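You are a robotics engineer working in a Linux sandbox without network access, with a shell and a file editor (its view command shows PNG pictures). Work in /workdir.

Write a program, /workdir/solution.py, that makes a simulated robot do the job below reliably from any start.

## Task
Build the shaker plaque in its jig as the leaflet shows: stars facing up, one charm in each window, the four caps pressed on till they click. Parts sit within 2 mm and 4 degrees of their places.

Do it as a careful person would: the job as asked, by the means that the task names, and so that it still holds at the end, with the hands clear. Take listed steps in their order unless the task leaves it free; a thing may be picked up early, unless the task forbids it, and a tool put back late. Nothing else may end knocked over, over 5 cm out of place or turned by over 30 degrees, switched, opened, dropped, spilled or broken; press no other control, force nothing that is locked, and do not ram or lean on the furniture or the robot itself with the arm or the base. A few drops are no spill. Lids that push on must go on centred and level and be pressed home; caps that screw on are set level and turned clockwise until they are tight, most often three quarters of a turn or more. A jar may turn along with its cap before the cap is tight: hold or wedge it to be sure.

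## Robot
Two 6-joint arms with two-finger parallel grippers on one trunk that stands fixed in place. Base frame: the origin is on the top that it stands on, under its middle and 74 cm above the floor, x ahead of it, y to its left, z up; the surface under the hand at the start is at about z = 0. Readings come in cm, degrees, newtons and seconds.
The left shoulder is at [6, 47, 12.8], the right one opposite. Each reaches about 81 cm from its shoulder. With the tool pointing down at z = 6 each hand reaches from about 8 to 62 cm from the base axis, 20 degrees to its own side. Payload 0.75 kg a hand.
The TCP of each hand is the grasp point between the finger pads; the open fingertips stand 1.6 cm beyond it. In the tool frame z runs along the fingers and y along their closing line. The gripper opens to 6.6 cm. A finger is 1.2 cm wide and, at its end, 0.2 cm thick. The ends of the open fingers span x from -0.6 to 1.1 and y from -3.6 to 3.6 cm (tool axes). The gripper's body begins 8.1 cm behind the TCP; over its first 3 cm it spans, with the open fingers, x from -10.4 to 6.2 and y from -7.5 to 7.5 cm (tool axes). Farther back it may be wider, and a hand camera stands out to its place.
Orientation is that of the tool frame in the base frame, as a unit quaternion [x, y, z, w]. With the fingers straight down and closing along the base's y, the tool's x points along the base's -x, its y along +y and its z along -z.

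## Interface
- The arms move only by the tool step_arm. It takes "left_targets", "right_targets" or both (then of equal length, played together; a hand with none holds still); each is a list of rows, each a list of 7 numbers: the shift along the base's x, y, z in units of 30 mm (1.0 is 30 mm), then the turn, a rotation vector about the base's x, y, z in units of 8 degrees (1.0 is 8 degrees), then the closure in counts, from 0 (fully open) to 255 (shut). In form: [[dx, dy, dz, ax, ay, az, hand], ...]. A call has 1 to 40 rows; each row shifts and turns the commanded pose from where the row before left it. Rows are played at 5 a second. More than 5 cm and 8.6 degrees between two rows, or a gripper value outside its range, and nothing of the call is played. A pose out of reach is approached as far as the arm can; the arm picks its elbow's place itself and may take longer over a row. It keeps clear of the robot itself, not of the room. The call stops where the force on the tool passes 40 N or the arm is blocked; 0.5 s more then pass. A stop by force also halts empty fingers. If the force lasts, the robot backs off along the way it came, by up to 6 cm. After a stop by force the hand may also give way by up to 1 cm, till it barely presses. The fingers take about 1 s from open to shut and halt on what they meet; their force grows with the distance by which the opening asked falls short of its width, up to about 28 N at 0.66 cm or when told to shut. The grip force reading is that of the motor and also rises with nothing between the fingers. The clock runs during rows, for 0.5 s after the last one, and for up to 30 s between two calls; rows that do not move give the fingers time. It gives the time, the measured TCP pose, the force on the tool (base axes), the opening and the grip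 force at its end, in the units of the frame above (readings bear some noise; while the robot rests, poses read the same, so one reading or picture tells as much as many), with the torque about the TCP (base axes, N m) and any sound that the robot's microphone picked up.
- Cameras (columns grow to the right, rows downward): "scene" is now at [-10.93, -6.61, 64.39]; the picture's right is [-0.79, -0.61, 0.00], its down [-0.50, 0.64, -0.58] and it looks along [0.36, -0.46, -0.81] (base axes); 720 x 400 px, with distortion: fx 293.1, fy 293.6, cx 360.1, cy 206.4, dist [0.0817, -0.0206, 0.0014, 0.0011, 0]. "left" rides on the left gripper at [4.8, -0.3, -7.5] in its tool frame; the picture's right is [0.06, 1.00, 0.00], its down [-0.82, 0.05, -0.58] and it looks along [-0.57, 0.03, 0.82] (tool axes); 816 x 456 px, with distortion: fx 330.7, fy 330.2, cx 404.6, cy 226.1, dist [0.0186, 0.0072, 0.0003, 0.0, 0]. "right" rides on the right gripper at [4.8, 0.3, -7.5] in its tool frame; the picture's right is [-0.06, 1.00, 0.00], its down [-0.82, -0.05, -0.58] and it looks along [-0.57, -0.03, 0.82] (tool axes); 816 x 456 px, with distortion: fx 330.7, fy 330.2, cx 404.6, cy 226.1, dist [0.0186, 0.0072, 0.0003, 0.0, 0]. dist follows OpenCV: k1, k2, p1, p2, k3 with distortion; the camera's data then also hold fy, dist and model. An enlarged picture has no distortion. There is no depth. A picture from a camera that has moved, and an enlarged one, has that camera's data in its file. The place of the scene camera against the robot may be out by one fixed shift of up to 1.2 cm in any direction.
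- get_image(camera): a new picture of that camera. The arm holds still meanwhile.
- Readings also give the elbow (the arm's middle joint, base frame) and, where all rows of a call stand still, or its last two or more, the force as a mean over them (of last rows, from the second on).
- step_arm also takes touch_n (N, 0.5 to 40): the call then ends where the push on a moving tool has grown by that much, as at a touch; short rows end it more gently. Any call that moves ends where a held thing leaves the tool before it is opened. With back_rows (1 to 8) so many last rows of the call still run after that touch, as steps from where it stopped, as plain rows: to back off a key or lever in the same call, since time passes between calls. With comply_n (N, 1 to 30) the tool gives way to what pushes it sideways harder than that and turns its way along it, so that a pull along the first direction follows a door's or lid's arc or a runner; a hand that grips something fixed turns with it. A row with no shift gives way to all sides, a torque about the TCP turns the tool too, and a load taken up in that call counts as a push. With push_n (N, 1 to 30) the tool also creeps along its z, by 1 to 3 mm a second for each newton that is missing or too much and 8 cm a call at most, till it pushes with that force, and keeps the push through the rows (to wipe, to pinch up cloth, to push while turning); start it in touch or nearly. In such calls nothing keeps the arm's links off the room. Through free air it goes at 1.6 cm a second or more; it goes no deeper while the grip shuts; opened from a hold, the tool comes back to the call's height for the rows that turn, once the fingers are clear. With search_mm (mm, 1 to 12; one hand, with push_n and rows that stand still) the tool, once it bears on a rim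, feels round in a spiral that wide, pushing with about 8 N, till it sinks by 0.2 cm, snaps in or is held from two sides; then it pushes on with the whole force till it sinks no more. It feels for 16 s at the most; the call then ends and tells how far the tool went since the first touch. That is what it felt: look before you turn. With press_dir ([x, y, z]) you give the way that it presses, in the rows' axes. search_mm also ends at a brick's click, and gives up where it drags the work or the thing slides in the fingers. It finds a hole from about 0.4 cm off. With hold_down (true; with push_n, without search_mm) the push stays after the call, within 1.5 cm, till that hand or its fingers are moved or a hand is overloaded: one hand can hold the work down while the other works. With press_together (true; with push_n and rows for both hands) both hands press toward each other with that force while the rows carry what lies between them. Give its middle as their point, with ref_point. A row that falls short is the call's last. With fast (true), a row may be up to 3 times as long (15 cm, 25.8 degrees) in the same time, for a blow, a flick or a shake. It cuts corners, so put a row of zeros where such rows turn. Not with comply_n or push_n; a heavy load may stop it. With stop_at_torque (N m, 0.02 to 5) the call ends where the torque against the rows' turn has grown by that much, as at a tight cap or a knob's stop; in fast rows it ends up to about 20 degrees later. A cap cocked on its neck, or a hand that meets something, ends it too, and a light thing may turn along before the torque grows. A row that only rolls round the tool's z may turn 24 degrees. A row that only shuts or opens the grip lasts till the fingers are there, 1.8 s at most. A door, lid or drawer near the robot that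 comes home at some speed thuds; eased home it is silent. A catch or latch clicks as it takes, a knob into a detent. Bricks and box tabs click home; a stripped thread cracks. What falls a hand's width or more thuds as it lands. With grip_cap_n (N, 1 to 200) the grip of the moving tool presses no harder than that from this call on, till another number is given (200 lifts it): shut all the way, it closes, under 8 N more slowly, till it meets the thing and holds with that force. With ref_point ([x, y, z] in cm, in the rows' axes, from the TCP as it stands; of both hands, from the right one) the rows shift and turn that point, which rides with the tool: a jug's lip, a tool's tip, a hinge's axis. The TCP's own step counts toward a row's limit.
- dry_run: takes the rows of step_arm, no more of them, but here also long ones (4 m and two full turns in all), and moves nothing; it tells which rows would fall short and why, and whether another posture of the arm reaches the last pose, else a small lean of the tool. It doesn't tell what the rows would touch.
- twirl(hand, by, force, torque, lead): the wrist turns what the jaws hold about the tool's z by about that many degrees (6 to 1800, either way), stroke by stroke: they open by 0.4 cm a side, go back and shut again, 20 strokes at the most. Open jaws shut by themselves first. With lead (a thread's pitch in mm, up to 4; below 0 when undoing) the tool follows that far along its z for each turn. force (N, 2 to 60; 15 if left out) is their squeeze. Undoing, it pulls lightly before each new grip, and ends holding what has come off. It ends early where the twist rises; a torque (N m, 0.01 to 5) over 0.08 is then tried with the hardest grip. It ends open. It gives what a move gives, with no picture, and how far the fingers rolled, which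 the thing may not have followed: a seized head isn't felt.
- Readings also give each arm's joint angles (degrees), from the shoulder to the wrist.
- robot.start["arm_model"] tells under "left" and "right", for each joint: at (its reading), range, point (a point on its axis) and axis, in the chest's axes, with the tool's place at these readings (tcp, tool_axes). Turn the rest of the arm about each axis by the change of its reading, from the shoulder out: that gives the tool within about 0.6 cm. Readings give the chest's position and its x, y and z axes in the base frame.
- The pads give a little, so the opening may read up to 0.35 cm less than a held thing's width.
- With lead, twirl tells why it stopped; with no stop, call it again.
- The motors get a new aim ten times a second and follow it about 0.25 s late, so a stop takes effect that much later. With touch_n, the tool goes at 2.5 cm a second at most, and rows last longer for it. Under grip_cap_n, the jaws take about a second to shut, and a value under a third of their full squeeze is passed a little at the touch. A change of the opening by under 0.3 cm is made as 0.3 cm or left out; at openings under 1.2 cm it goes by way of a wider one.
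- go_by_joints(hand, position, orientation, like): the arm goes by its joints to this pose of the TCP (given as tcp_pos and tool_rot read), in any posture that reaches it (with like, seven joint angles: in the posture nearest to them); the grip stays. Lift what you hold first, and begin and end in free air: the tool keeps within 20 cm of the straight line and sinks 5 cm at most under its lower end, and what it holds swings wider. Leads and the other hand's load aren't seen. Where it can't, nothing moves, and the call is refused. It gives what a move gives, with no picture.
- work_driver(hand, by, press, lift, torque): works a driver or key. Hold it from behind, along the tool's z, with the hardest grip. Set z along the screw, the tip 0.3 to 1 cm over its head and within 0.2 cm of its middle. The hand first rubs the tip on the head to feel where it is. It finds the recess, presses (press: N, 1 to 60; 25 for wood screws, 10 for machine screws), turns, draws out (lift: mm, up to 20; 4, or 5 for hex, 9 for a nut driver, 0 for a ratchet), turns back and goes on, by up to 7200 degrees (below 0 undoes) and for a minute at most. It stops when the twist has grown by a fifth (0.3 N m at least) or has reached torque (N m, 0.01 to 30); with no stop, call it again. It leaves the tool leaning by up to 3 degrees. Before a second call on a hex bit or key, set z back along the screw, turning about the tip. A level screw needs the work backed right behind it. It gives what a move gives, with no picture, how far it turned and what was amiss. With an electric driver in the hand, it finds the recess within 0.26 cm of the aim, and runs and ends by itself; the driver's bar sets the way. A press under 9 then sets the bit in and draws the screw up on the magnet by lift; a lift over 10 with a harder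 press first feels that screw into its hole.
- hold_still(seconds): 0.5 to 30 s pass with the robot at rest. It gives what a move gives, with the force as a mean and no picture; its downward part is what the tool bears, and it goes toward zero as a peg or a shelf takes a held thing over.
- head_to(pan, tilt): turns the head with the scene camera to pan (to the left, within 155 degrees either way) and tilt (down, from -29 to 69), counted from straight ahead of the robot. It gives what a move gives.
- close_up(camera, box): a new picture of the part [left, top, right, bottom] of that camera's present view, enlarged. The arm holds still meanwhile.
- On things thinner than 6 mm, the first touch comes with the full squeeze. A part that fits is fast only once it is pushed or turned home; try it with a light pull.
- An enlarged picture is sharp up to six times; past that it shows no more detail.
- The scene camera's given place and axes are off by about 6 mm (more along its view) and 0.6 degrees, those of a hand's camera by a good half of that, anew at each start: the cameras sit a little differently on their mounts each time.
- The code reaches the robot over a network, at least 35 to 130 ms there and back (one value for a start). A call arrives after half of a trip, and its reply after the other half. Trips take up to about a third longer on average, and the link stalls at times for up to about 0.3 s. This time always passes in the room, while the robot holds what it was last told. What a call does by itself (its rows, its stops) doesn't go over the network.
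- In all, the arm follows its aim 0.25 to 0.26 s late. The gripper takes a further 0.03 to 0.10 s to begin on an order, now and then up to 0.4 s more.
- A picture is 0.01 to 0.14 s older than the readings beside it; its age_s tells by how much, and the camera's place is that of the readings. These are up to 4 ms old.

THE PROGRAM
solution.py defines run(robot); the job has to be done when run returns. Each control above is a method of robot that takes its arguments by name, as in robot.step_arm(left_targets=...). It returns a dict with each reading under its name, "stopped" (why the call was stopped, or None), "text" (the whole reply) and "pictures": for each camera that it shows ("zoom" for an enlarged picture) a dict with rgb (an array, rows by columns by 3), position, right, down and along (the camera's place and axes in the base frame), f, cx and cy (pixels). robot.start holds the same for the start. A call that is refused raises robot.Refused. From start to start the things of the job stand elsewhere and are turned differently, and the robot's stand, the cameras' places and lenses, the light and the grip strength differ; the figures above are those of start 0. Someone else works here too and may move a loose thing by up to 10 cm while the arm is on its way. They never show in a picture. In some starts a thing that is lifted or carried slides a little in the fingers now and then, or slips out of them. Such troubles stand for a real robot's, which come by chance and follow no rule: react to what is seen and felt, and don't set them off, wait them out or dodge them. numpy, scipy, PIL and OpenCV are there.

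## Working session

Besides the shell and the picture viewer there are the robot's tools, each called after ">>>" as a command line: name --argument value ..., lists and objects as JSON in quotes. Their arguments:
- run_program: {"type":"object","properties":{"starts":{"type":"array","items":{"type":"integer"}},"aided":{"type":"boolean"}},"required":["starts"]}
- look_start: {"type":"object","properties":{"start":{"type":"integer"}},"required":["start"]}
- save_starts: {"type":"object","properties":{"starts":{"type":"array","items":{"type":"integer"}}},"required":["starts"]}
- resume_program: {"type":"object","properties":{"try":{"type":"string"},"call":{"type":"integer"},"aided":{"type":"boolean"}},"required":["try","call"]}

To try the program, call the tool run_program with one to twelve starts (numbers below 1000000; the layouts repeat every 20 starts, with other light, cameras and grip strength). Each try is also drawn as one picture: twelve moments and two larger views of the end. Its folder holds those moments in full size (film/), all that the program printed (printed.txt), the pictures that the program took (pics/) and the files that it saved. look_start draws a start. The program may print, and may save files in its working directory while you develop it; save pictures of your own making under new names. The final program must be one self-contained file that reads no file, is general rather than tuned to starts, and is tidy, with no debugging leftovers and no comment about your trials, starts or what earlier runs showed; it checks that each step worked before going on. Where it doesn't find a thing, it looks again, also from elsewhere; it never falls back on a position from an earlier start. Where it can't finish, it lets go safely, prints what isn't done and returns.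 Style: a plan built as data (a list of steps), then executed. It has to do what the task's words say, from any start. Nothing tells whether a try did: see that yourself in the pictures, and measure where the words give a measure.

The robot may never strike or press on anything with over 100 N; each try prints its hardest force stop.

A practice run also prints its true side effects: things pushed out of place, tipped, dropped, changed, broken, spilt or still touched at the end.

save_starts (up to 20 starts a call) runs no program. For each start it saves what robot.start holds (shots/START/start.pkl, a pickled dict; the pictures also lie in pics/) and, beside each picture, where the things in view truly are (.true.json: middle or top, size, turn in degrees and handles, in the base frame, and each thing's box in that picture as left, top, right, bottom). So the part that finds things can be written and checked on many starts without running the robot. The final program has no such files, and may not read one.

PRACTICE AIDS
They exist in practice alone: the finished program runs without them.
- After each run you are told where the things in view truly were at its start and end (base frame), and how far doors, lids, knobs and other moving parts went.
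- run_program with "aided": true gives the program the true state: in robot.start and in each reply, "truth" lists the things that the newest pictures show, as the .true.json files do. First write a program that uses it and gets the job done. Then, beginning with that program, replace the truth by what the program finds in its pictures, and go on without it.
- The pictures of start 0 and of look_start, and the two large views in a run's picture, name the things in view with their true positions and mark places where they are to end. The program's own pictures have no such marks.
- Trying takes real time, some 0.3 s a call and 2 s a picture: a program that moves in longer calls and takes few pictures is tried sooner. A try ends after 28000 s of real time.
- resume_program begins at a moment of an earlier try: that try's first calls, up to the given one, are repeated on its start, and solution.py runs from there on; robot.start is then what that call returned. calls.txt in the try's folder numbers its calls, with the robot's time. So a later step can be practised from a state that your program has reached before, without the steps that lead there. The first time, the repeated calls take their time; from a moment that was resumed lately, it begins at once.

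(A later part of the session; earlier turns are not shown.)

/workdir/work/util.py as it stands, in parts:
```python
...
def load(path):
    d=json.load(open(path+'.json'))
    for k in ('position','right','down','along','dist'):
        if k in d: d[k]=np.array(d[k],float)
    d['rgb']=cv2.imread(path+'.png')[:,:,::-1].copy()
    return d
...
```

View /workdir/work/a.png

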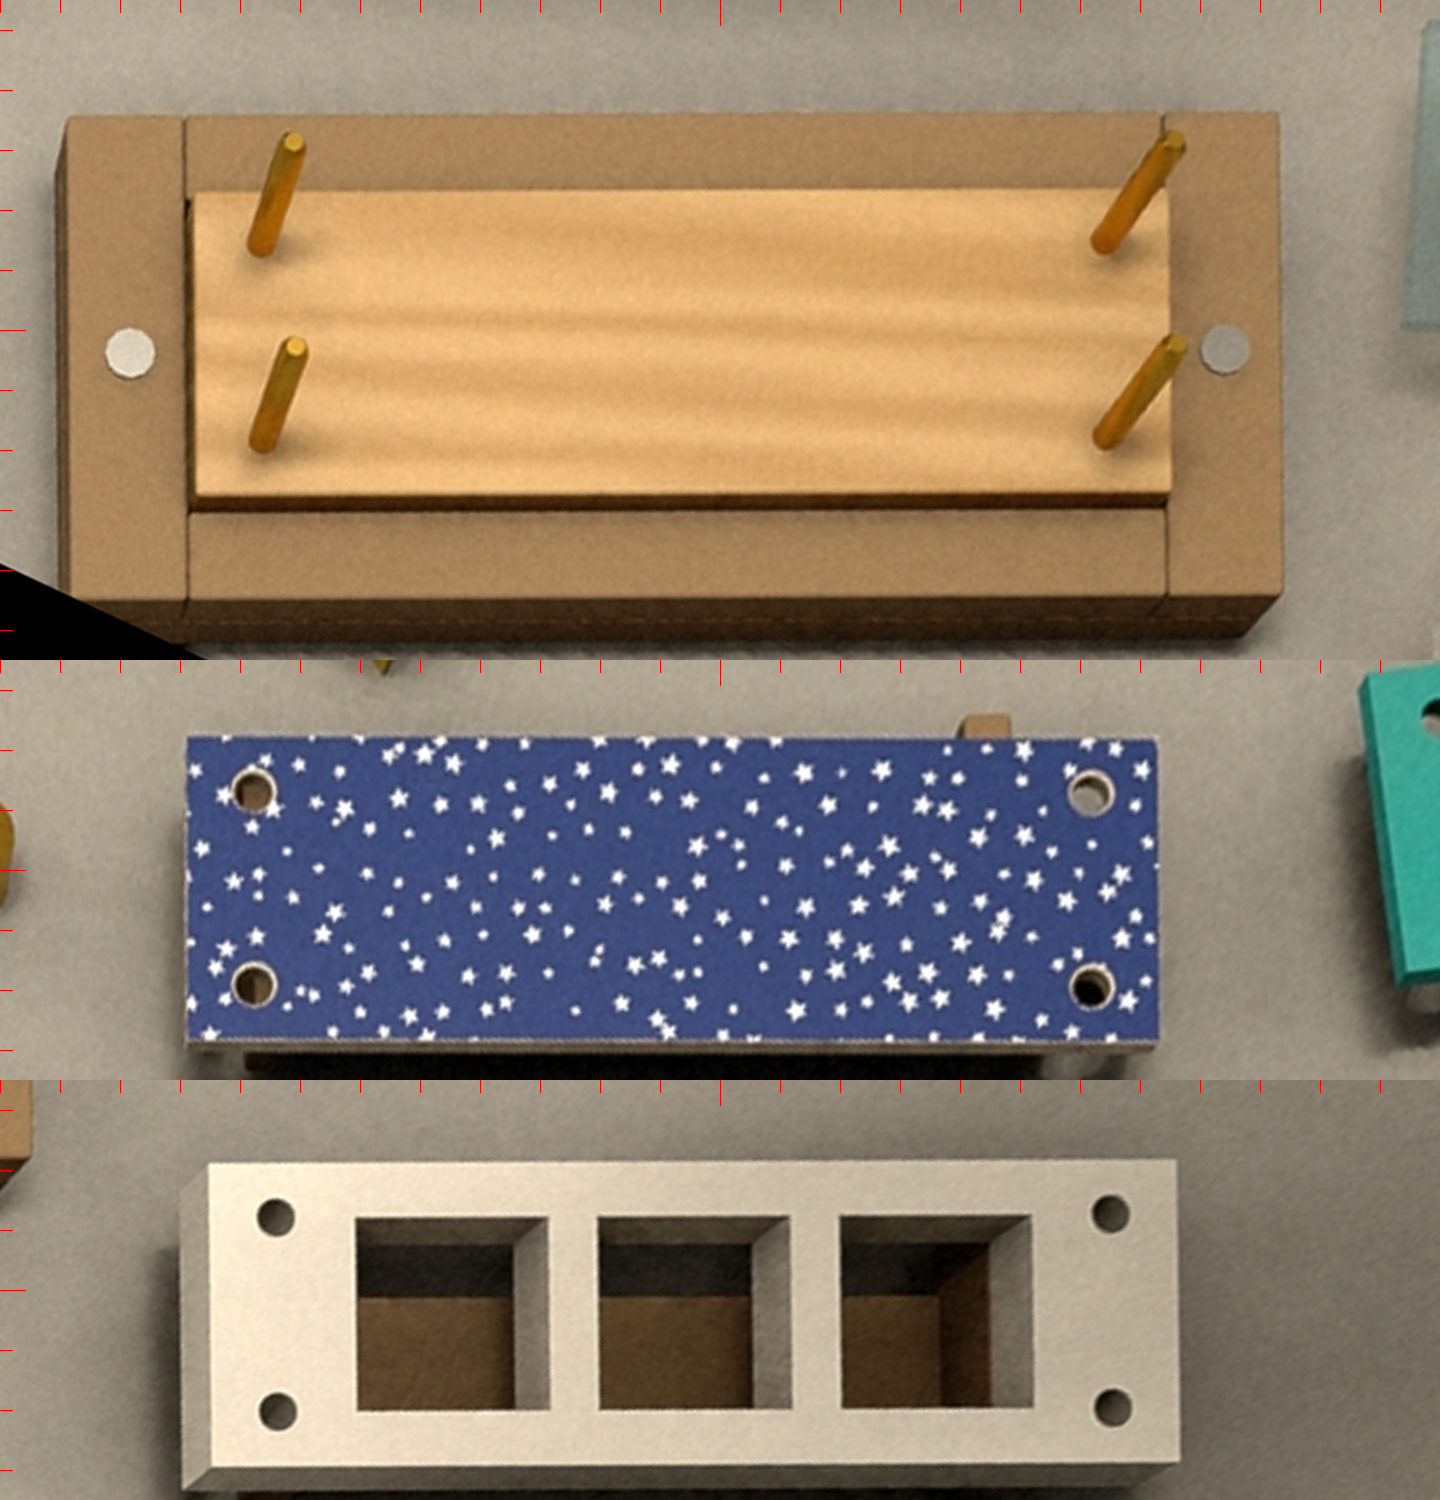

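```bash
cd /workdir; grep -h -o '{"name": "plaque leaflet[^}]*}' shots/*/pics/*.true.json | sort -u | head; grep -h -o '"name": "[^"]*"' shots/*/pics/*.true.json | sort | uniq -c; cat > solution.py <<'EOF'
import numpy as np, cv2, pickle
from scipy.spatial.transform import Rotation as Rot
LOG=[]
def down(yaw,tilt=0,roll=0):
    return Rot.from_euler('z',yaw,degrees=True)*Rot.from_quat([0,1,0,0])*Rot.from_euler('yx',[tilt,roll],degrees=True)
def run(robot):
    s=robot.start
    st={'p':np.array(s['right_tcp_pos']),'R':Rot.from_quat(s['right_tool_rot']),'r':s,'g':0}
    J=np.array([t['centre'] for t in s['truth']['things'] if 'spacer' in t['name']][0] if isinstance(s['truth'],dict) else [t['centre'] for t in s['truth'] if 'spacer' in t['name']][0])
    ox=J[0]-20.9
    def go(p,R,still=2,speed=3.0):
        p=np.array(p,float)+[ox,0,0]; d=p-st['p']; w=(R*st['R'].inv()).as_rotvec(degrees=True)
        n=int(max(1,np.ceil(np.linalg.norm(d)/speed),np.ceil(np.linalg.norm(w)/8)))
        rows=[list(d/n/3)+list(w/n/8)+[st['g']]]*n+[[0]*6+[st['g']]]*still
        r=robot.step_arm(right_targets=[[float(x) for x in row] for row in rows])
        st['p']=p; st['R']=R; st['r']=r
        return r
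    def pic(tag):
        r=robot.get_image(camera='right')
        LOG.append({'tag':tag,'r':{k:v for k,v in st['r'].items() if k!='pictures'},'pic':r['pictures']['right'],'cmd':(st['p'].copy(),st['R'].as_quat())})
    LOG.append({'tag':'start','r':{k:v for k,v in s.items() if k!='pictures'}})
    go([28,-30,20],down(0,0));pic('w')
    go([24,-32,20],down(0,20));pic('w')
    go([28,-23,14],down(0,20));pic('w')
    go([22,-23,12],down(0));pic('w')
    go([26,-28,14],down(45));pic('w')
    go([28,-36,14],down(90));pic('w')
    go([28,-28,8],down(90));pic('w')
    go([28,-23,14],down(0));
    go([28,-14,14],down(-45));pic('w')
    go([28,-12,14],down(-90));pic('w')
    go([34,-18,14],down(-90));pic('w')
    go([20,-18,14],down(-90));pic('w')
    c=np.array([28,-18,9.]); R=down(-90)
    go(c,R);pic('c')
    for ax in range(3):
        for sg in (1,-1):
            d=np.zeros(3); d[ax]=sg*1.5
            go(c+d,R); go(c,R); pic(f'p{ax}{sg}')
    for ax in range(3):
        for sg in (1,-1):
            d=np.zeros(3); d[ax]=sg*6
            go(c,Rot.from_rotvec(d,degrees=True)*R); go(c,R); pic(f'r{ax}{sg}')
    go([28,-30,10],down(-90));pic('w')
    go([32,-38,10],down(-90));pic('w')
    go([32,-38,12],down(0));pic('w')
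    go([22,-42,12],down(0));pic('w')
    go([22,-46,12],down(90));pic('w')
    go([36,-46,12],down(90));pic('w')
    pickle.dump(LOG,open('log.pkl','wb'))
EOF
```

```text
      6 "name": "blue dotty washi roll"
    240 "name": "brass press cap"
      3 "name": "brass tube"
     60 "name": "clear pane"
     15 "name": "green dotty washi roll"
     39 "name": "iron stand base"
     54 "name": "keeper bar"
     33 "name": "orange dotty washi roll"
     60 "name": "pink disc charm"
      6 "name": "pink dotty washi roll"
     30 "name": "plaque back"
      6 "name": "red dotty washi roll"
     60 "name": "red heart charm"
     12 "name": "shaker plaque leaflet"
     60 "name": "starry backing board"
     24 "name": "teal dotty washi roll"
     60 "name": "teal front frame"
     60 "name": "thick spacer frame"
      6 "name": "thumb nut"
     45 "name": "washi stand leaflet"
     15 "name": "wooden spindle"
      6 "name": "yellow dotty washi roll"
     60 "name": "yellow star charm"
```

>>> run_program --starts '[0,2,8]' --aided true

```text
start 0: the program ran to its end; ended at 73 s after 73 calls; force stops 0; side effects: none; picture: runs/004_start0/film.png
truly, at the start (base frame, cm): starry backing board middle [38.2, -23.7, 1.6], turned -93.0 degrees; thick spacer frame middle [20.9, -43.7, 1.9], turned -90.0 degrees; clear pane middle [30.2, -43.4, 1.6], turned -95.0 degrees; teal front frame middle [39.2, -43.5, 1.6], turned -86.0 degrees; yellow star charm middle [44.6, -19.6, 0.5], turned -59.0 degrees; red heart charm middle [18.5, -8.8, 0.5], turned -78.0 degrees; pink disc charm middle [35.9, -10.8, 0.5], turned 73.0 degrees; brass press cap middle [40.2, -12.4, 0.7], turned -60.0 degrees; brass press cap middle [19.6, -29.6, 0.7], turned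 78.0 degrees; brass press cap middle [34.1, -6.2, 0.7], turned 103.0 degrees; brass press cap middle [26.2, -1.0, 0.7], turned 68.0 degrees; keeper bar middle [38.9, 49.8, 0.5], turned -90.0 degrees; washi stand leaflet middle [58.3, 29.8, 13.3], turned -90.0 degrees; iron stand base middle [28.9, 29.8, 5.1], turned -90.0 degrees; wooden spindle middle [39.9, 20.8, 3.7], turned 90.0 degrees; plaque back middle [27.9, -23.2, 2.8], turned -90.0 degrees
truly, at the end (base frame, cm): starry backing board middle [38.2, -23.7, 1.6], turned -93.0 degrees; thick spacer frame middle [20.9, -43.7, 1.9], turned -90.0 degrees; clear pane middle [30.2, -43.4, 1.6], turned -95.0 degrees; teal front frame middle [39.2, -43.5, 1.6], turned -86.0 degrees; yellow star charm middle [44.6, -19.6, 0.5], turned -59.0 degrees; red heart charm middle [18.5, -8.8, 0.5], turned -78.0 degrees; pink disc charm middle [35.9, -10.8, 0.5], turned 73.0 degrees; brass press cap middle [40.2, -12.4, 0.7], turned -60.0 degrees; brass press cap middle [19.6, -29.6, 0.7], turned 78.0 degrees; brass press cap middle [34.1, -6.2, 0.7], turned 103.0 degrees; brass press cap middle [26.2, -1.0, 0.7], turned 68.0 degrees; keeper bar middle [38.9, 49.8, 0.5], turned -90.0 degrees; plaque back middle [27.9, -23.2, 2.8], turned -90.0 degrees; washi stand leaflet middle [58.3, 29.8, 13.3], turned -90.0 degrees; iron stand base middle [28.9, 29.8, 5.1], turned -90.0 degrees; shaker plaque leaflet middle [58.3, -27.2, 13.3], turned -90.0 degrees

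start 2: the program ran to its end; ended at 69 s after 73 calls; force stops 0; side effects: none; picture: runs/004_start2/film.png
truly, at the start (base frame, cm): starry backing board middle [38.9, -23.2, 1.6], turned -90.0 degrees; thick spacer frame middle [20.9, -43.8, 1.9], turned -90.0 degrees; clear pane middle [29.9, -43.7, 1.6], turned -90.0 degrees; teal front frame middle [38.9, -43.8, 1.6], turned -90.0 degrees; yellow star charm middle [10.7, -24.3, 0.5], turned 39.0 degrees; red heart charm middle [10.6, -7.3, 0.5], turned -80.0 degrees; pink disc charm middle [3.1, -17.3, 0.5], turned -138.0 degrees; brass press cap middle [11.8, -18.6, 0.7], turned 8.0 degrees; brass press cap middle [41.0, -0.4, 0.7], turned -76.0 degrees; brass press cap middle [35.1, -9.9, 0.7], turned -35.0 degrees; brass press cap middle [20.6, -22.0, 0.7], turned -6.0 degrees; yellow dotty washi roll middle [29.9, 7.2, 0.8], turned 164.0 degrees; red dotty washi roll middle [21.9, 7.2, 0.8], turned 90.0 degrees; thumb nut middle [38.9, 10.8, 0.7], turned 90.0 degrees; blue dotty washi roll middle [29.9, 15.2, 0.8], turned -85.0 degrees; pink dotty washi roll middle [21.9, 15.3, 0.8], turned -11.0 degrees
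truly, at the end (base frame, cm): starry backing board middle [38.9, -23.2, 1.6], turned -90.0 degrees; thick spacer frame middle [20.9, -43.8, 1.9], turned -90.0 degrees; clear pane middle [29.9, -43.7, 1.6], turned -90.0 degrees; teal front frame middle [38.9, -43.8, 1.6], turned -90.0 degrees; yellow star charm middle [10.7, -24.3, 0.5], turned 39.0 degrees; red heart charm middle [10.6, -7.3, 0.5], turned -80.0 degrees; pink disc charm middle [3.1, -17.3, 0.5], turned -138.0 degrees; brass press cap middle [11.8, -18.6, 0.7], turned 8.0 degrees; brass press cap middle [41.0, -0.4, 0.7], turned -76.0 degrees; brass press cap middle [35.1, -9.9, 0.7], turned -35.0 degrees; brass press cap middle [20.6, -22.0, 0.7], turned -6.0 degrees; shaker plaque leaflet middle [54.9, -39.4, 13.3], turned -85.0 degrees; yellow dotty washi roll middle [29.9, 7.2, 0.8], turned 164.0 degrees; red dotty washi roll middle [21.9, 7.2, 0.8], turned 90.0 degrees; thumb nut middle [38.9, 10.8, 0.7], turned 90.0 degrees; blue dotty washi roll middle [29.9, 15.2, 0.8], turned -85.0 degrees

start 8: the program ran to its end; ended at 71 s after 73 calls; force stops 0; side effects: none; picture: runs/004_start8/film.png
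truly, at the start (base frame, cm): starry backing board middle [43.9, -23.2, 1.6], turned -90.0 degrees; thick spacer frame middle [25.9, -43.8, 1.9], turned -90.0 degrees; clear pane middle [34.2, -44.2, 1.6], turned -89.0 degrees; teal front frame middle [44.2, -44.0, 1.6], turned -92.0 degrees; yellow star charm middle [31.5, -4.9, 0.5], turned 49.0 degrees; red heart charm middle [21.9, -2.4, 0.5], turned -126.0 degrees; pink disc charm middle [16.3, -14.7, 0.5], turned 22.0 degrees; brass press cap middle [46.9, 0.4, 0.7], turned -99.0 degrees; brass press cap middle [40.8, -6.8, 0.7], turned 7.0 degrees; brass press cap middle [23.1, -28.2, 0.7], turned -41.0 degrees; brass press cap middle [32.8, 0.6, 0.7], turned -67.0 degrees; orange dotty washi roll middle [34.9, 44.3, 0.8], turned 127.0 degrees; keeper bar middle [43.9, 49.7, 0.5], turned -90.0 degrees; teal dotty washi roll middle [34.9, 52.2, 0.8], turned -122.0 degrees; iron stand base middle [33.9, 29.7, 5.1], turned -90.0 degrees; plaque back middle [32.9, -23.2, 2.8], turned -90.0 degrees
truly, at the end (base frame, cm): starry backing board middle [43.9, -23.2, 1.6], turned -90.0 degrees; thick spacer frame middle [25.9, -43.8, 1.9], turned -90.0 degrees; clear pane middle [34.2, -44.2, 1.6], turned -89.0 degrees; teal front frame middle [44.2, -44.0, 1.6], turned -92.0 degrees; yellow star charm middle [31.5, -4.9, 0.5], turned 49.0 degrees; red heart charm middle [21.9, -2.4, 0.5], turned -126.0 degrees; pink disc charm middle [16.3, -14.7, 0.5], turned 22.0 degrees; brass press cap middle [46.9, 0.4, 0.7], turned -99.0 degrees; brass press cap middle [40.8, -6.8, 0.7], turned 7.0 degrees; brass press cap middle [23.1, -28.2, 0.7], turned -41.0 degrees; brass press cap middle [32.8, 0.6, 0.7], turned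 -67.0 degrees; shaker plaque leaflet middle [61.2, -33.0, 13.3], turned -89.0 degrees; plaque back middle [32.9, -23.2, 2.8], turned -90.0 degrees; orange dotty washi roll middle [34.9, 44.3, 0.8], turned 127.0 degrees; keeper bar middle [43.9, 49.7, 0.5], turned -90.0 degrees; teal dotty washi roll middle [34.9, 52.2, 0.8], turned -122.0 degrees
```

```bash
cd /workdir; grep -h -o '{"name": "shaker plaque leaflet[^}]*}' shots/*/pics/*.true.json | cut -c1-130| sort -u | head; cat > work/vis.py <<'EOF'
import numpy as np, cv2
from scipy.spatial.transform import Rotation as Rot

def pose(R=np.eye(3), p=(0,0,0)):
    T=np.eye(4); T[:3,:3]=R; T[:3,3]=p; return T
def flat(x,y,z,yaw):
    return pose(Rot.from_euler('z',yaw,degrees=True).as_matrix(),(x,y,z))
def inv(T):
    return pose(T[:3,:3].T,-T[:3,:3].T@T[:3,3])
def apply(T,P): return np.asarray(P,float)@T[:3,:3].T+T[:3,3]
def twist(x):
    return pose(cv2.Rodrigues(np.radians(np.asarray(x[3:6],float)))[0],x[:3])
def untwist(T):
    return np.r_[T[:3,3],Rot.from_matrix(T[:3,:3]).as_rotvec(degrees=True)]

class View:
    def __init__(s,pic):
        s.rgb=pic['rgb']; s.img=cv2.GaussianBlur(pic['rgb'].astype(np.float32),(0,0),0.6)
        s.h,s.w=s.rgb.shape[:2]
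        s.f=np.array([pic['f'],pic.get('fy',pic['f'])]); s.c=np.array([pic['cx'],pic['cy']])
        s.dist=np.array(pic.get('dist',np.zeros(5)),float)
        u,_,vt=np.linalg.svd(np.stack([pic['right'],pic['down'],pic['along']],1))
        s.T=pose(u@vt,pic['position'])
        s.free=np.ones((s.h,s.w),bool)
    def project(s,X):
        z=np.maximum(X[...,2],0.3); x=X[...,0]/z; y=X[...,1]/z
        k1,k2,p1,p2,k3=s.dist; r2=np.minimum(x*x+y*y,3); g=1+r2*(k1+r2*(k2+r2*k3))
        return np.stack([x*g+2*p1*x*y+p2*(r2+2*x*x),y*g+p1*(r2+2*y*y)+2*p2*x*y],-1)*s.f+s.c
    def rays(s,px):
        K=np.array([[s.f[0],0,s.c[0]],[0,s.f[1],s.c[1]],[0,0,1]])
        n=cv2.undistortPointsIter(np.asarray(px,float).reshape(-1,1,2),K,s.dist,None,None,(1,20,0)).reshape(-1,2)
        return np.c_[n,np.ones(len(n))]
    def usable(s,px,m=3):
        i=np.round(px).astype(int)
        ok=(i[:,0]>=m)&(i[:,0]<s.w-m)&(i[:,1]>=m)&(i[:,1]<s.h-m)
        ok[ok]=s.free[i[ok,1],i[ok,0]]
        return ok

def line(a,b,step=0.2,trim=0.1):
    a=np.array(a,float);b=np.array(b,float);L=np.linalg.norm(b-a);t=(b-a)/L
    s=np.linspace(trim,L-trim,max(2,int(L/step)))
    return np.c_[a+s[:,None]*t,np.tile(t,(len(s),1))]
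def outline(cx,L,W,z):
    c=[(cx-L/2,-W/2,z),(cx+L/2,-W/2,z),(cx+L/2,W/2,z),(cx-L/2,W/2,z)]
    return np.vstack([line(c[i],c[(i+1)%4]) for i in range(4)])
def circle(x,y,z,r,n=16):
    a=np.arange(n)*2*np.pi/n
    return np.c_[x+r*np.cos(a),y+r*np.sin(a),np.full(n,z),-np.sin(a),np.cos(a),np.zeros(n)]
def skirt(L,W,z,eye):
    E=outline(0,L,W,z); out=np.c_[E[:,4],-E[:,3],0*E[:,3]]
    return E[((eye-E[:,:3])*out).sum(1)>0]
def hidden(P,eye,lo,hi):
    d=eye-P; d=np.where(np.abs(d)<1e-9,1e-9,d)
    a=(np.array(lo)-P)/d; b=(np.array(hi)-P)/d
    t0=np.minimum(a,b).max(1); t1=np.maximum(a,b).min(1)
    return (t1>np.maximum(t0,0))&(t0<1)
HOLES=np.array([(sx*6.9,sy*1.6) for sx in (-1,1) for sy in (-1,1)])
def plate_edges(kind):
    t={'board':.3,'spacer':1.,'pane':.3,'front':.4}[kind]
    def f(eye):
        E=[outline(0,16,5,0)]
        if kind=='spacer': E.append(skirt(16,5,-t,eye))
        if kind!='board': E+=[circle(x,y,0,.3) for x,y in HOLES]
        if kind in('spacer','front'): E+=[outline(c,3.2,3.2,0) for c in (-4,0,4)]
        return np.vstack(E)
    return f
def jig_edges(eye,G=dict(zj=1.4,zb=1.8,r=.22,sx=9.05)):
    E=np.vstack([outline(0,20,8,G['zj']),circle(G['sx'],0,G['zj']+.02,.4),circle(-G['sx'],0,G['zj']+.02,.4)])
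    E=E[~hidden(E[:,:3],eye,(-8.1,-2.6,0),(8.1,2.6,G['zb']))]
    P=[E,outline(0,16,5,G['zb'])]
    for x,y in HOLES:
        d=eye[:2]-(x,y); n=np.array([-d[1],d[0]])/np.linalg.norm(d)*G['r']
        for sg in (1,-1): P.append(line((x+sg*n[0],y+sg*n[1],2.0),(x+sg*n[0],y+sg*n[1],4.3),.15))
    return np.vstack(P)

def image_edges(view,E,T):
    X=apply(T,E[:,:3]); px=view.project(X)
    t=view.project(apply(T,E[:,:3]+0.01*E[:,3:6]))-px
    t/=np.linalg.norm(t,axis=1,keepdims=True)+1e-12
    ok=view.usable(px)&(X[:,2]>1)
    return ok,px,np.c_[-t[:,1],t[:,0]]
def candidates(view,px,n,reach,floor=2.0,K=3):
    s=np.arange(-reach-1.5,reach+1.51,0.5)
    t=np.c_[n[:,1],-n[:,0]]
    prof=0
    for o in (-1,0,1):
        q=((px+o*t)[:,None]+s[None,:,None]*n[:,None]).astype(np.float32)
        prof=prof+cv2.remap(view.img,q[...,0],q[...,1],cv2.INTER_LINEAR,borderMode=cv2.BORDER_REPLICATE)/3
    g=np.linalg.norm(prof[:,4:]-prof[:,:-4],axis=2)/2; s=s[2:-2]
    a,b,c=g[:,:-2],g[:,1:-1],g[:,2:]
    peak=np.where((b>a)&(b>=c)&(b>floor)&(b>0.25*g.max(1,keepdims=True)),b,0)
    off=s[1:-1]+0.25*(a-c)/np.minimum(a-2*b+c,-1e-6)
    idx=np.argsort(-peak,1)[:,:K]
    st=np.take_along_axis(peak,idx,1); off=np.take_along_axis(off,idx,1)
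    return np.where(st>0,off,1e3),st
def refine(place,x0,sigma,reaches=(10,6,3,2),mean=None):
    """place(x) -> list of (view, edges_fn, T_cam_obj)"""
    x=np.array(x0,float); mean=np.array(x0,float) if mean is None else mean; W=np.diag(1/np.asarray(sigma,float))
    for reach in reaches:
        M=[]
        for view,fn,T in place(x):
            E=fn(inv(T)[:3,3]); ok,px,n=image_edges(view,E,T)
            if ok.sum()==0: M.append(None); continue
            off,st=candidates(view,px[ok],n[ok],reach)
            M.append((E[ok,:3],px[ok],n[ok],off))
        off=np.vstack([m[3] for m in M if m])
        def moved(x):
            return np.concatenate([((view.project(apply(T,m[0]))-m[1])*m[2]).sum(1) for (view,fn,T),m in zip(place(x),M) if m])
        d=moved(x); J=np.stack([(moved(x+e*1e-3)-d)/1e-3 for e in np.eye(len(x))],1)
        dx=np.zeros(len(x))
        for sc in np.geomspace(reach*.6,max(.5,reach*.2),6):
            r=(d+J@dx)[:,None]-off; r=r[np.arange(len(r)),np.abs(r).argmin(1)]
            w=1/(1+(r/sc)**2)**2/(3*sc)**2
            H=(J.T*w)@J+W.T@W
            dx-=np.linalg.solve(H,J.T@(w*r)+W.T@W@(x+dx-mean))
        x+=dx
    return x,r,np.linalg.inv(H)
def coarse(view,E,T,span=44,rolls=np.arange(-8,8.1,1.5),scales=(.95,1,1.05)):
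    ok,px,n=image_edges(view,E,T); px=px[ok];n=n[ok]
    k=max(1,len(px)//300); px=px[::k];n=n[::k]
    im=cv2.GaussianBlur(view.img,(0,0),1.5)
    gx=cv2.Sobel(im,cv2.CV_32F,1,0)/8; gy=cv2.Sobel(im,cv2.CV_32F,0,1)/8
    G=[]
    for a in np.arange(8)*np.pi/8:
        g=np.linalg.norm(gx*np.cos(a)+gy*np.sin(a),axis=2)-np.linalg.norm(-gx*np.sin(a)+gy*np.cos(a),axis=2)
        G.append(cv2.GaussianBlur(np.clip(g,0,6).astype(np.float32)*view.free,(0,0),1.5))
    pad=span+120
    G=np.pad(np.array(G),((0,0),(pad,pad),(pad,pad)))
    b=np.round(np.arctan2(n[:,1],n[:,0])/(np.pi/8)).astype(int)%8
    c=px.mean(0); best=(-1,)
    for ro in np.radians(rolls):
        for sc in scales:
            q=c+sc*(px-c)@np.array([[np.cos(ro),np.sin(ro)],[-np.sin(ro),np.cos(ro)]])
            qi=np.round(q).astype(int)+pad
            S=sum(G[bb,y-span:y+span+1:2,x-span:x+span+1:2] for bb,(x,y) in zip(b,qi))
            j,i=np.unravel_index(S.argmax(),S.shape)
            if S[j,i]>best[0]: best=(S[j,i],q+(2*i-span,2*j-span))
    return E[ok][::k,:3],best[1]
def draw(view,items,col=(0,255,0),im=None,s=1):
    im=cv2.resize(view.rgb,None,fx=s,fy=s,interpolation=cv2.INTER_CUBIC) if im is None else im
    for fn,T in items:
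        ok,px,n=image_edges(view,fn(inv(T)[:3,3]),T)
        for p in px[ok]:
            x,y=np.round((p+.5)*s-.5).astype(int); im[y,x]=col
            if s==1: im[y,x-1]=col
    return im
EOF
cat > work/calib.py <<'EOF'
import sys,pickle; sys.path.insert(0,'work')
from vis import *
from scipy.optimize import least_squares
def finger_mask(v):
    m=np.zeros((v.h,v.w),np.uint8)
    cv2.fillPoly(m,[np.array([(310,155),(322,195),(245,456),(0,456),(0,235),(160,235)]),np.array([(522,138),(510,185),(630,456),(816,456),(816,195),(690,195)])],1)
    v.free=m==0
def run(folder,obj):
    L=pickle.load(open(folder+'/log.pkl','rb'))
    names=list(obj); fns={n:(jig_edges if n=='jig' else plate_edges(n)) for n in names}
    Z={'jig':0,'board':1.7,'spacer':2.4,'front':1.8}
    P={n:np.array(obj[n],float) for n in names}
    W=lambda n,p: flat(p[0],p[1],Z[n],p[2])
    V=[];C=[]
    for e in L[1:]:
        v=View(e['pic']); finger_mask(v); V.append(v)
        E=[]
        for n in names:
            T=W(n,P[n]); ee=fns[n](inv(T)[:3,:3]@v.T[:3,3]+inv(T)[:3,3]); E.append(np.c_[apply(T,ee[:,:3]),ee[:,3:]@T[:3,:3].T])
        X,q=coarse(v,np.vstack(E),inv(v.T))
        x=least_squares(lambda x: np.r_[(v.project(apply(inv(v.T@twist(x)),X))-q).ravel()/20,x/[.7,.7,.7,4,4,4]],np.zeros(6)).x
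        C.append(x)
    for it in range(3):
        for i,v in enumerate(V):
            C[i],r,cov=refine(lambda x:[(v,fns[n],inv(v.T@twist(x))@W(n,P[n])) for n in names],C[i],[2,2,2,8,8,8],(12,8,5,3,2) if it==0 else (3,2),mean=np.zeros(6))
            L[i+1]['inl']=(np.abs(r)<1).mean(); L[i+1]['n']=len(r)
        for n in names[1:]:
            P[n],r,cov=refine(lambda p:[(v,fns[n],inv(v.T@twist(x))@W(n,p)) for v,x in zip(V,C)],P[n],[1,1,3],(3,2))
    print(P)
    for e,v,x in zip(L[1:],V,C):
        e['cam_true']=v.T@twist(x); e['cam_read']=v.T
        D=e['cam_true']@inv(v.T)
        tcp=np.array(e['r']['right_tcp_pos'])
        print(f"{e['tag']:5s}",e['n'],f"{e['inl']:.2f}",'tcp',tcp.round(1),'d',(apply(D,tcp)-tcp).round(2),untwist(D)[3:].round(2),e['r']['right_joint angles'])
    ims=[draw(v,[(fns[n],inv(v.T@twist(x))@W(n,P[n])) for n in names]) for v,x in zip(V,C)]
    for e in L[1:]: e['pic']=None
    pickle.dump(L,open(folder+'/fit.pkl','wb'))
    return ims
if __name__=='__main__':
    ims=run('runs/004_start0',{'jig':(27.9,-23.25,-90),'board':(38.2,-23.7,-93),'spacer':(20.9,-43.75,-90),'front':(39.2,-43.5,-86)})
    cv2.imwrite('work/a.png',np.vstack([np.hstack([ims[i],ims[j]]) for i,j in ((1,5),(8,11))])[:,:,::-1])
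EOF
time python3 work/calib.py
```

```text
{"name": "shaker plaque leaflet", "centre": [53.6, -39.4, 13.3], "size": [42.0, 19.3, 26.5], "yaw": -89.0, "tilt": 0, "foot_top_z"
{"name": "shaker plaque leaflet", "centre": [57.4, -33.0, 13.3], "size": [42.0, 19.3, 26.5], "yaw": -87.0, "tilt": 0, "foot_top_z"
{"name": "shaker plaque leaflet", "centre": [57.5, -24.2, 13.3], "size": [42.0, 19.3, 26.5], "yaw": -89.0, "tilt": 0, "foot_top_z"
{"name": "shaker plaque leaflet", "centre": [57.8, -19.5, 13.3], "size": [42.0, 19.3, 26.5], "yaw": -89.0, "tilt": 0, "foot_top_z"
{'jig': array([ 27.9 , -23.25, -90.  ]), 'board': array([ 38.14856516, -23.74580978, -93.37416986]), 'spacer': array([ 20.91154909, -43.73508432, -89.95789091]), 'front': array([ 39.17707341, -43.50964679, -85.92100809])}
w     899 0.93 tcp [ 27.9 -30.1  20.2] d [ 0.39 -0.7   0.06] [-4.12 -1.3   1.54] [37.6, -15.3, 0.0, 111.4, 0.0, 83.8, 37.6]
w     1330 0.91 tcp [ 24.  -32.   20.1] d [ 0.23 -0.82 -0.07] [-4.13 -1.23  1.89] [31.3, -12.9, 0.0, 111.5, 10.0, 98.1, 31.2]
w     1051 0.81 tcp [ 27.7 -23.4  13.8] d [ 0.39 -0.81 -0.07] [-3.57 -0.98  2.41] [39.8, 5.3, 0.0, 103.2, 12.3, 87.5, 37.5]
w     796 0.89 tcp [ 21.9 -23.1  11.7] d [ 0.53 -0.69 -0.04] [-3.44 -2.15  2.48] [56.4, -8.4, 0.0, 121.4, -0.3, 68.2, 56.3]
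w     953 0.90 tcp [ 25.7 -28.1  13.5] d [ 0.55 -0.68 -0.05] [-3.69 -2.06  2.28] [43.6, -12.7, 0.0, 122.0, 0.3, 71.4, -1.6]
w     1104 0.91 tcp [ 27.9 -35.9  13.9] d [ 0.53 -0.45  0.08] [-4.1  -0.74  2.09] [26.2, -18.1, 0.0, 126.2, 0.7, 72.8, -64.0]
w     737 0.91 tcp [ 27.6 -28.4   7.8] d [ 0.65 -0.46 -0.05] [-3.55 -1.28  2.79] [40.2, -5.4, 0.0, 126.3, 0.8, 60.1, -50.1]
w     1096 0.87 tcp [ 27.8 -14.2  13.8] d [ 0.2  -0.44 -0.08] [-3.58 -2.16  2.03] [56.7, 9.2, 0.0, 95.7, -0.6, 75.9, 101.7]
w     1809 0.90 tcp [ 27.9 -12.2  13.6] d [ 0.14 -0.21 -0.12] [-3.53 -2.16  1.88] [58.1, 12.9, 0.0, 90.8, -0.5, 77.8, 148.2]
w     1513 0.57 tcp [ 34.  -18.1  13.2] d [0.38 0.3  0.85] [-2.8  -1.1   1.06] [46.2, 11.8, 0.0, 93.2, -0.4, 77.0, 136.4]
w     1245 0.95 tcp [ 20.  -18.1  13.6] d [ 0.28 -0.26 -0.18] [-3.28 -2.46  2.15] [64.4, -3.1, 0.0, 111.6, -0.4, 73.3, 154.4]
c     1715 0.90 tcp [ 27.6 -18.4   8.8] d [ 0.15 -0.29 -0.07] [-3.5  -1.71  2.56] [53.2, 6.6, 0.0, 109.4, -0.4, 65.4, 143.4]
p01   1723 0.91 tcp [ 27.9 -18.1   8.3] d [ 0.14 -0.28 -0.08] [-3.52 -1.7   2.57] [53.1, 8.0, 0.0, 108.5, -0.4, 65.5, 143.2]
p0-1  1725 0.90 tcp [ 27.7 -18.2   8.8] d [ 0.13 -0.28 -0.1 ] [-3.52 -1.73  2.55] [53.2, 6.7, 0.0, 109.3, -0.4, 65.0, 143.4]
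p11   1726 0.91 tcp [ 27.8 -18.1   8.3] d [ 0.16 -0.29 -0.1 ] [-3.5  -1.71  2.57] [53.3, 8.0, 0.0, 108.6, -0.4, 65.4, 143.5]
p1-1  1727 0.91 tcp [ 27.8 -18.3   8.8] d [ 0.15 -0.29 -0.07] [-3.53 -1.73  2.57] [53.1, 6.8, 0.0, 109.1, -0.4, 65.1, 143.2]
p21   1734 0.90 tcp [ 27.9 -18.1   9. ] d [ 0.15 -0.29 -0.08] [-3.54 -1.73  2.52] [53.1, 6.8, 0.0, 108.6, -0.4, 65.4, 143.2]
p2-1  1714 0.91 tcp [ 27.7 -18.3   8. ] d [ 0.15 -0.29 -0.11] [-3.51 -1.67  2.61] [53.1, 8.0, 0.0, 109.1, -0.4, 65.1, 143.3]
r01   1728 0.91 tcp [ 27.8 -18.3   8.8] d [ 0.16 -0.29 -0.08] [-3.52 -1.68  2.55] [53.0, 6.7, 0.0, 109.1, -0.4, 65.2, 143.4]
r0-1  1714 0.91 tcp [ 27.9 -18.1   8.3] d [ 0.13 -0.3  -0.09] [-3.51 -1.69  2.56] [53.2, 8.1, 0.0, 108.4, -0.8, 65.6, 143.5]
r11   1721 0.91 tcp [ 27.9 -18.2   8.4] d [ 0.15 -0.31 -0.09] [-3.53 -1.69  2.58] [53.0, 7.9, 0.0, 108.5, -0.3, 65.6, 143.1]
r1-1  1728 0.90 tcp [ 27.7 -18.2   8.8] d [ 0.14 -0.31 -0.08] [-3.52 -1.73  2.56] [53.3, 6.7, 0.0, 109.2, -0.6, 65.1, 143.6]
r21   1725 0.89 tcp [ 27.7 -18.2   8.8] d [ 0.13 -0.3  -0.09] [-3.5  -1.7   2.55] [53.2, 6.9, 0.0, 109.0, -0.5, 65.3, 142.7]
r2-1  1724 0.90 tcp [ 27.8 -18.2   8.8] d [ 0.15 -0.27 -0.09] [-3.51 -1.71  2.56] [53.2, 6.9, 0.0, 108.9, -0.5, 65.5, 143.6]
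w     899 0.94 tcp [ 27.8 -30.    9.7] d [ 0.09 -0.37  0.05] [-3.83 -0.97  2.65] [38.5, -8.5, 0.0, 125.6, -0.6, 64.3, 128.9]
w     606 0.70 tcp [ 31.7 -38.    9.8] d [ 0.19 -0.44  0.67] [-3.16  2.46  2.87] [19.8, -9.5, 0.0, 126.5, -0.7, 64.2, 110.2]
w     537 0.90 tcp [ 31.6 -38.   11.5] d [ 0.11 -0.68  0.  ] [-4.12 -0.88  2.48] [19.5, -11.3, 0.0, 124.7, -0.3, 67.6, 19.8]
w     1146 0.95 tcp [ 22.1 -42.   12.1] d [ 0.2  -0.88  0.18] [-4.1  -0.13  2.16] [17.2, -34.1, 0.0, 141.3, -0.1, 72.5, 17.3]
w     1363 0.92 tcp [ 21.9 -45.8  12.2] d [ 0.33 -0.59  0.18] [-3.86  0.67  2.09] [3.4, -35.6, 0.0, 142.1, 0.6, 74.1, -86.5]
w     1482 0.73 tcp [ 35.5 -45.8  11.8] d [ 0.05 -0.44 -0.  ] [-2.72 -0.63  2.37] [1.9, -6.9, 0.0, 119.5, 0.6, 68.7, -88.0]
real	0m10.336s
user	0m9.887s
sys	0m0.564s
```

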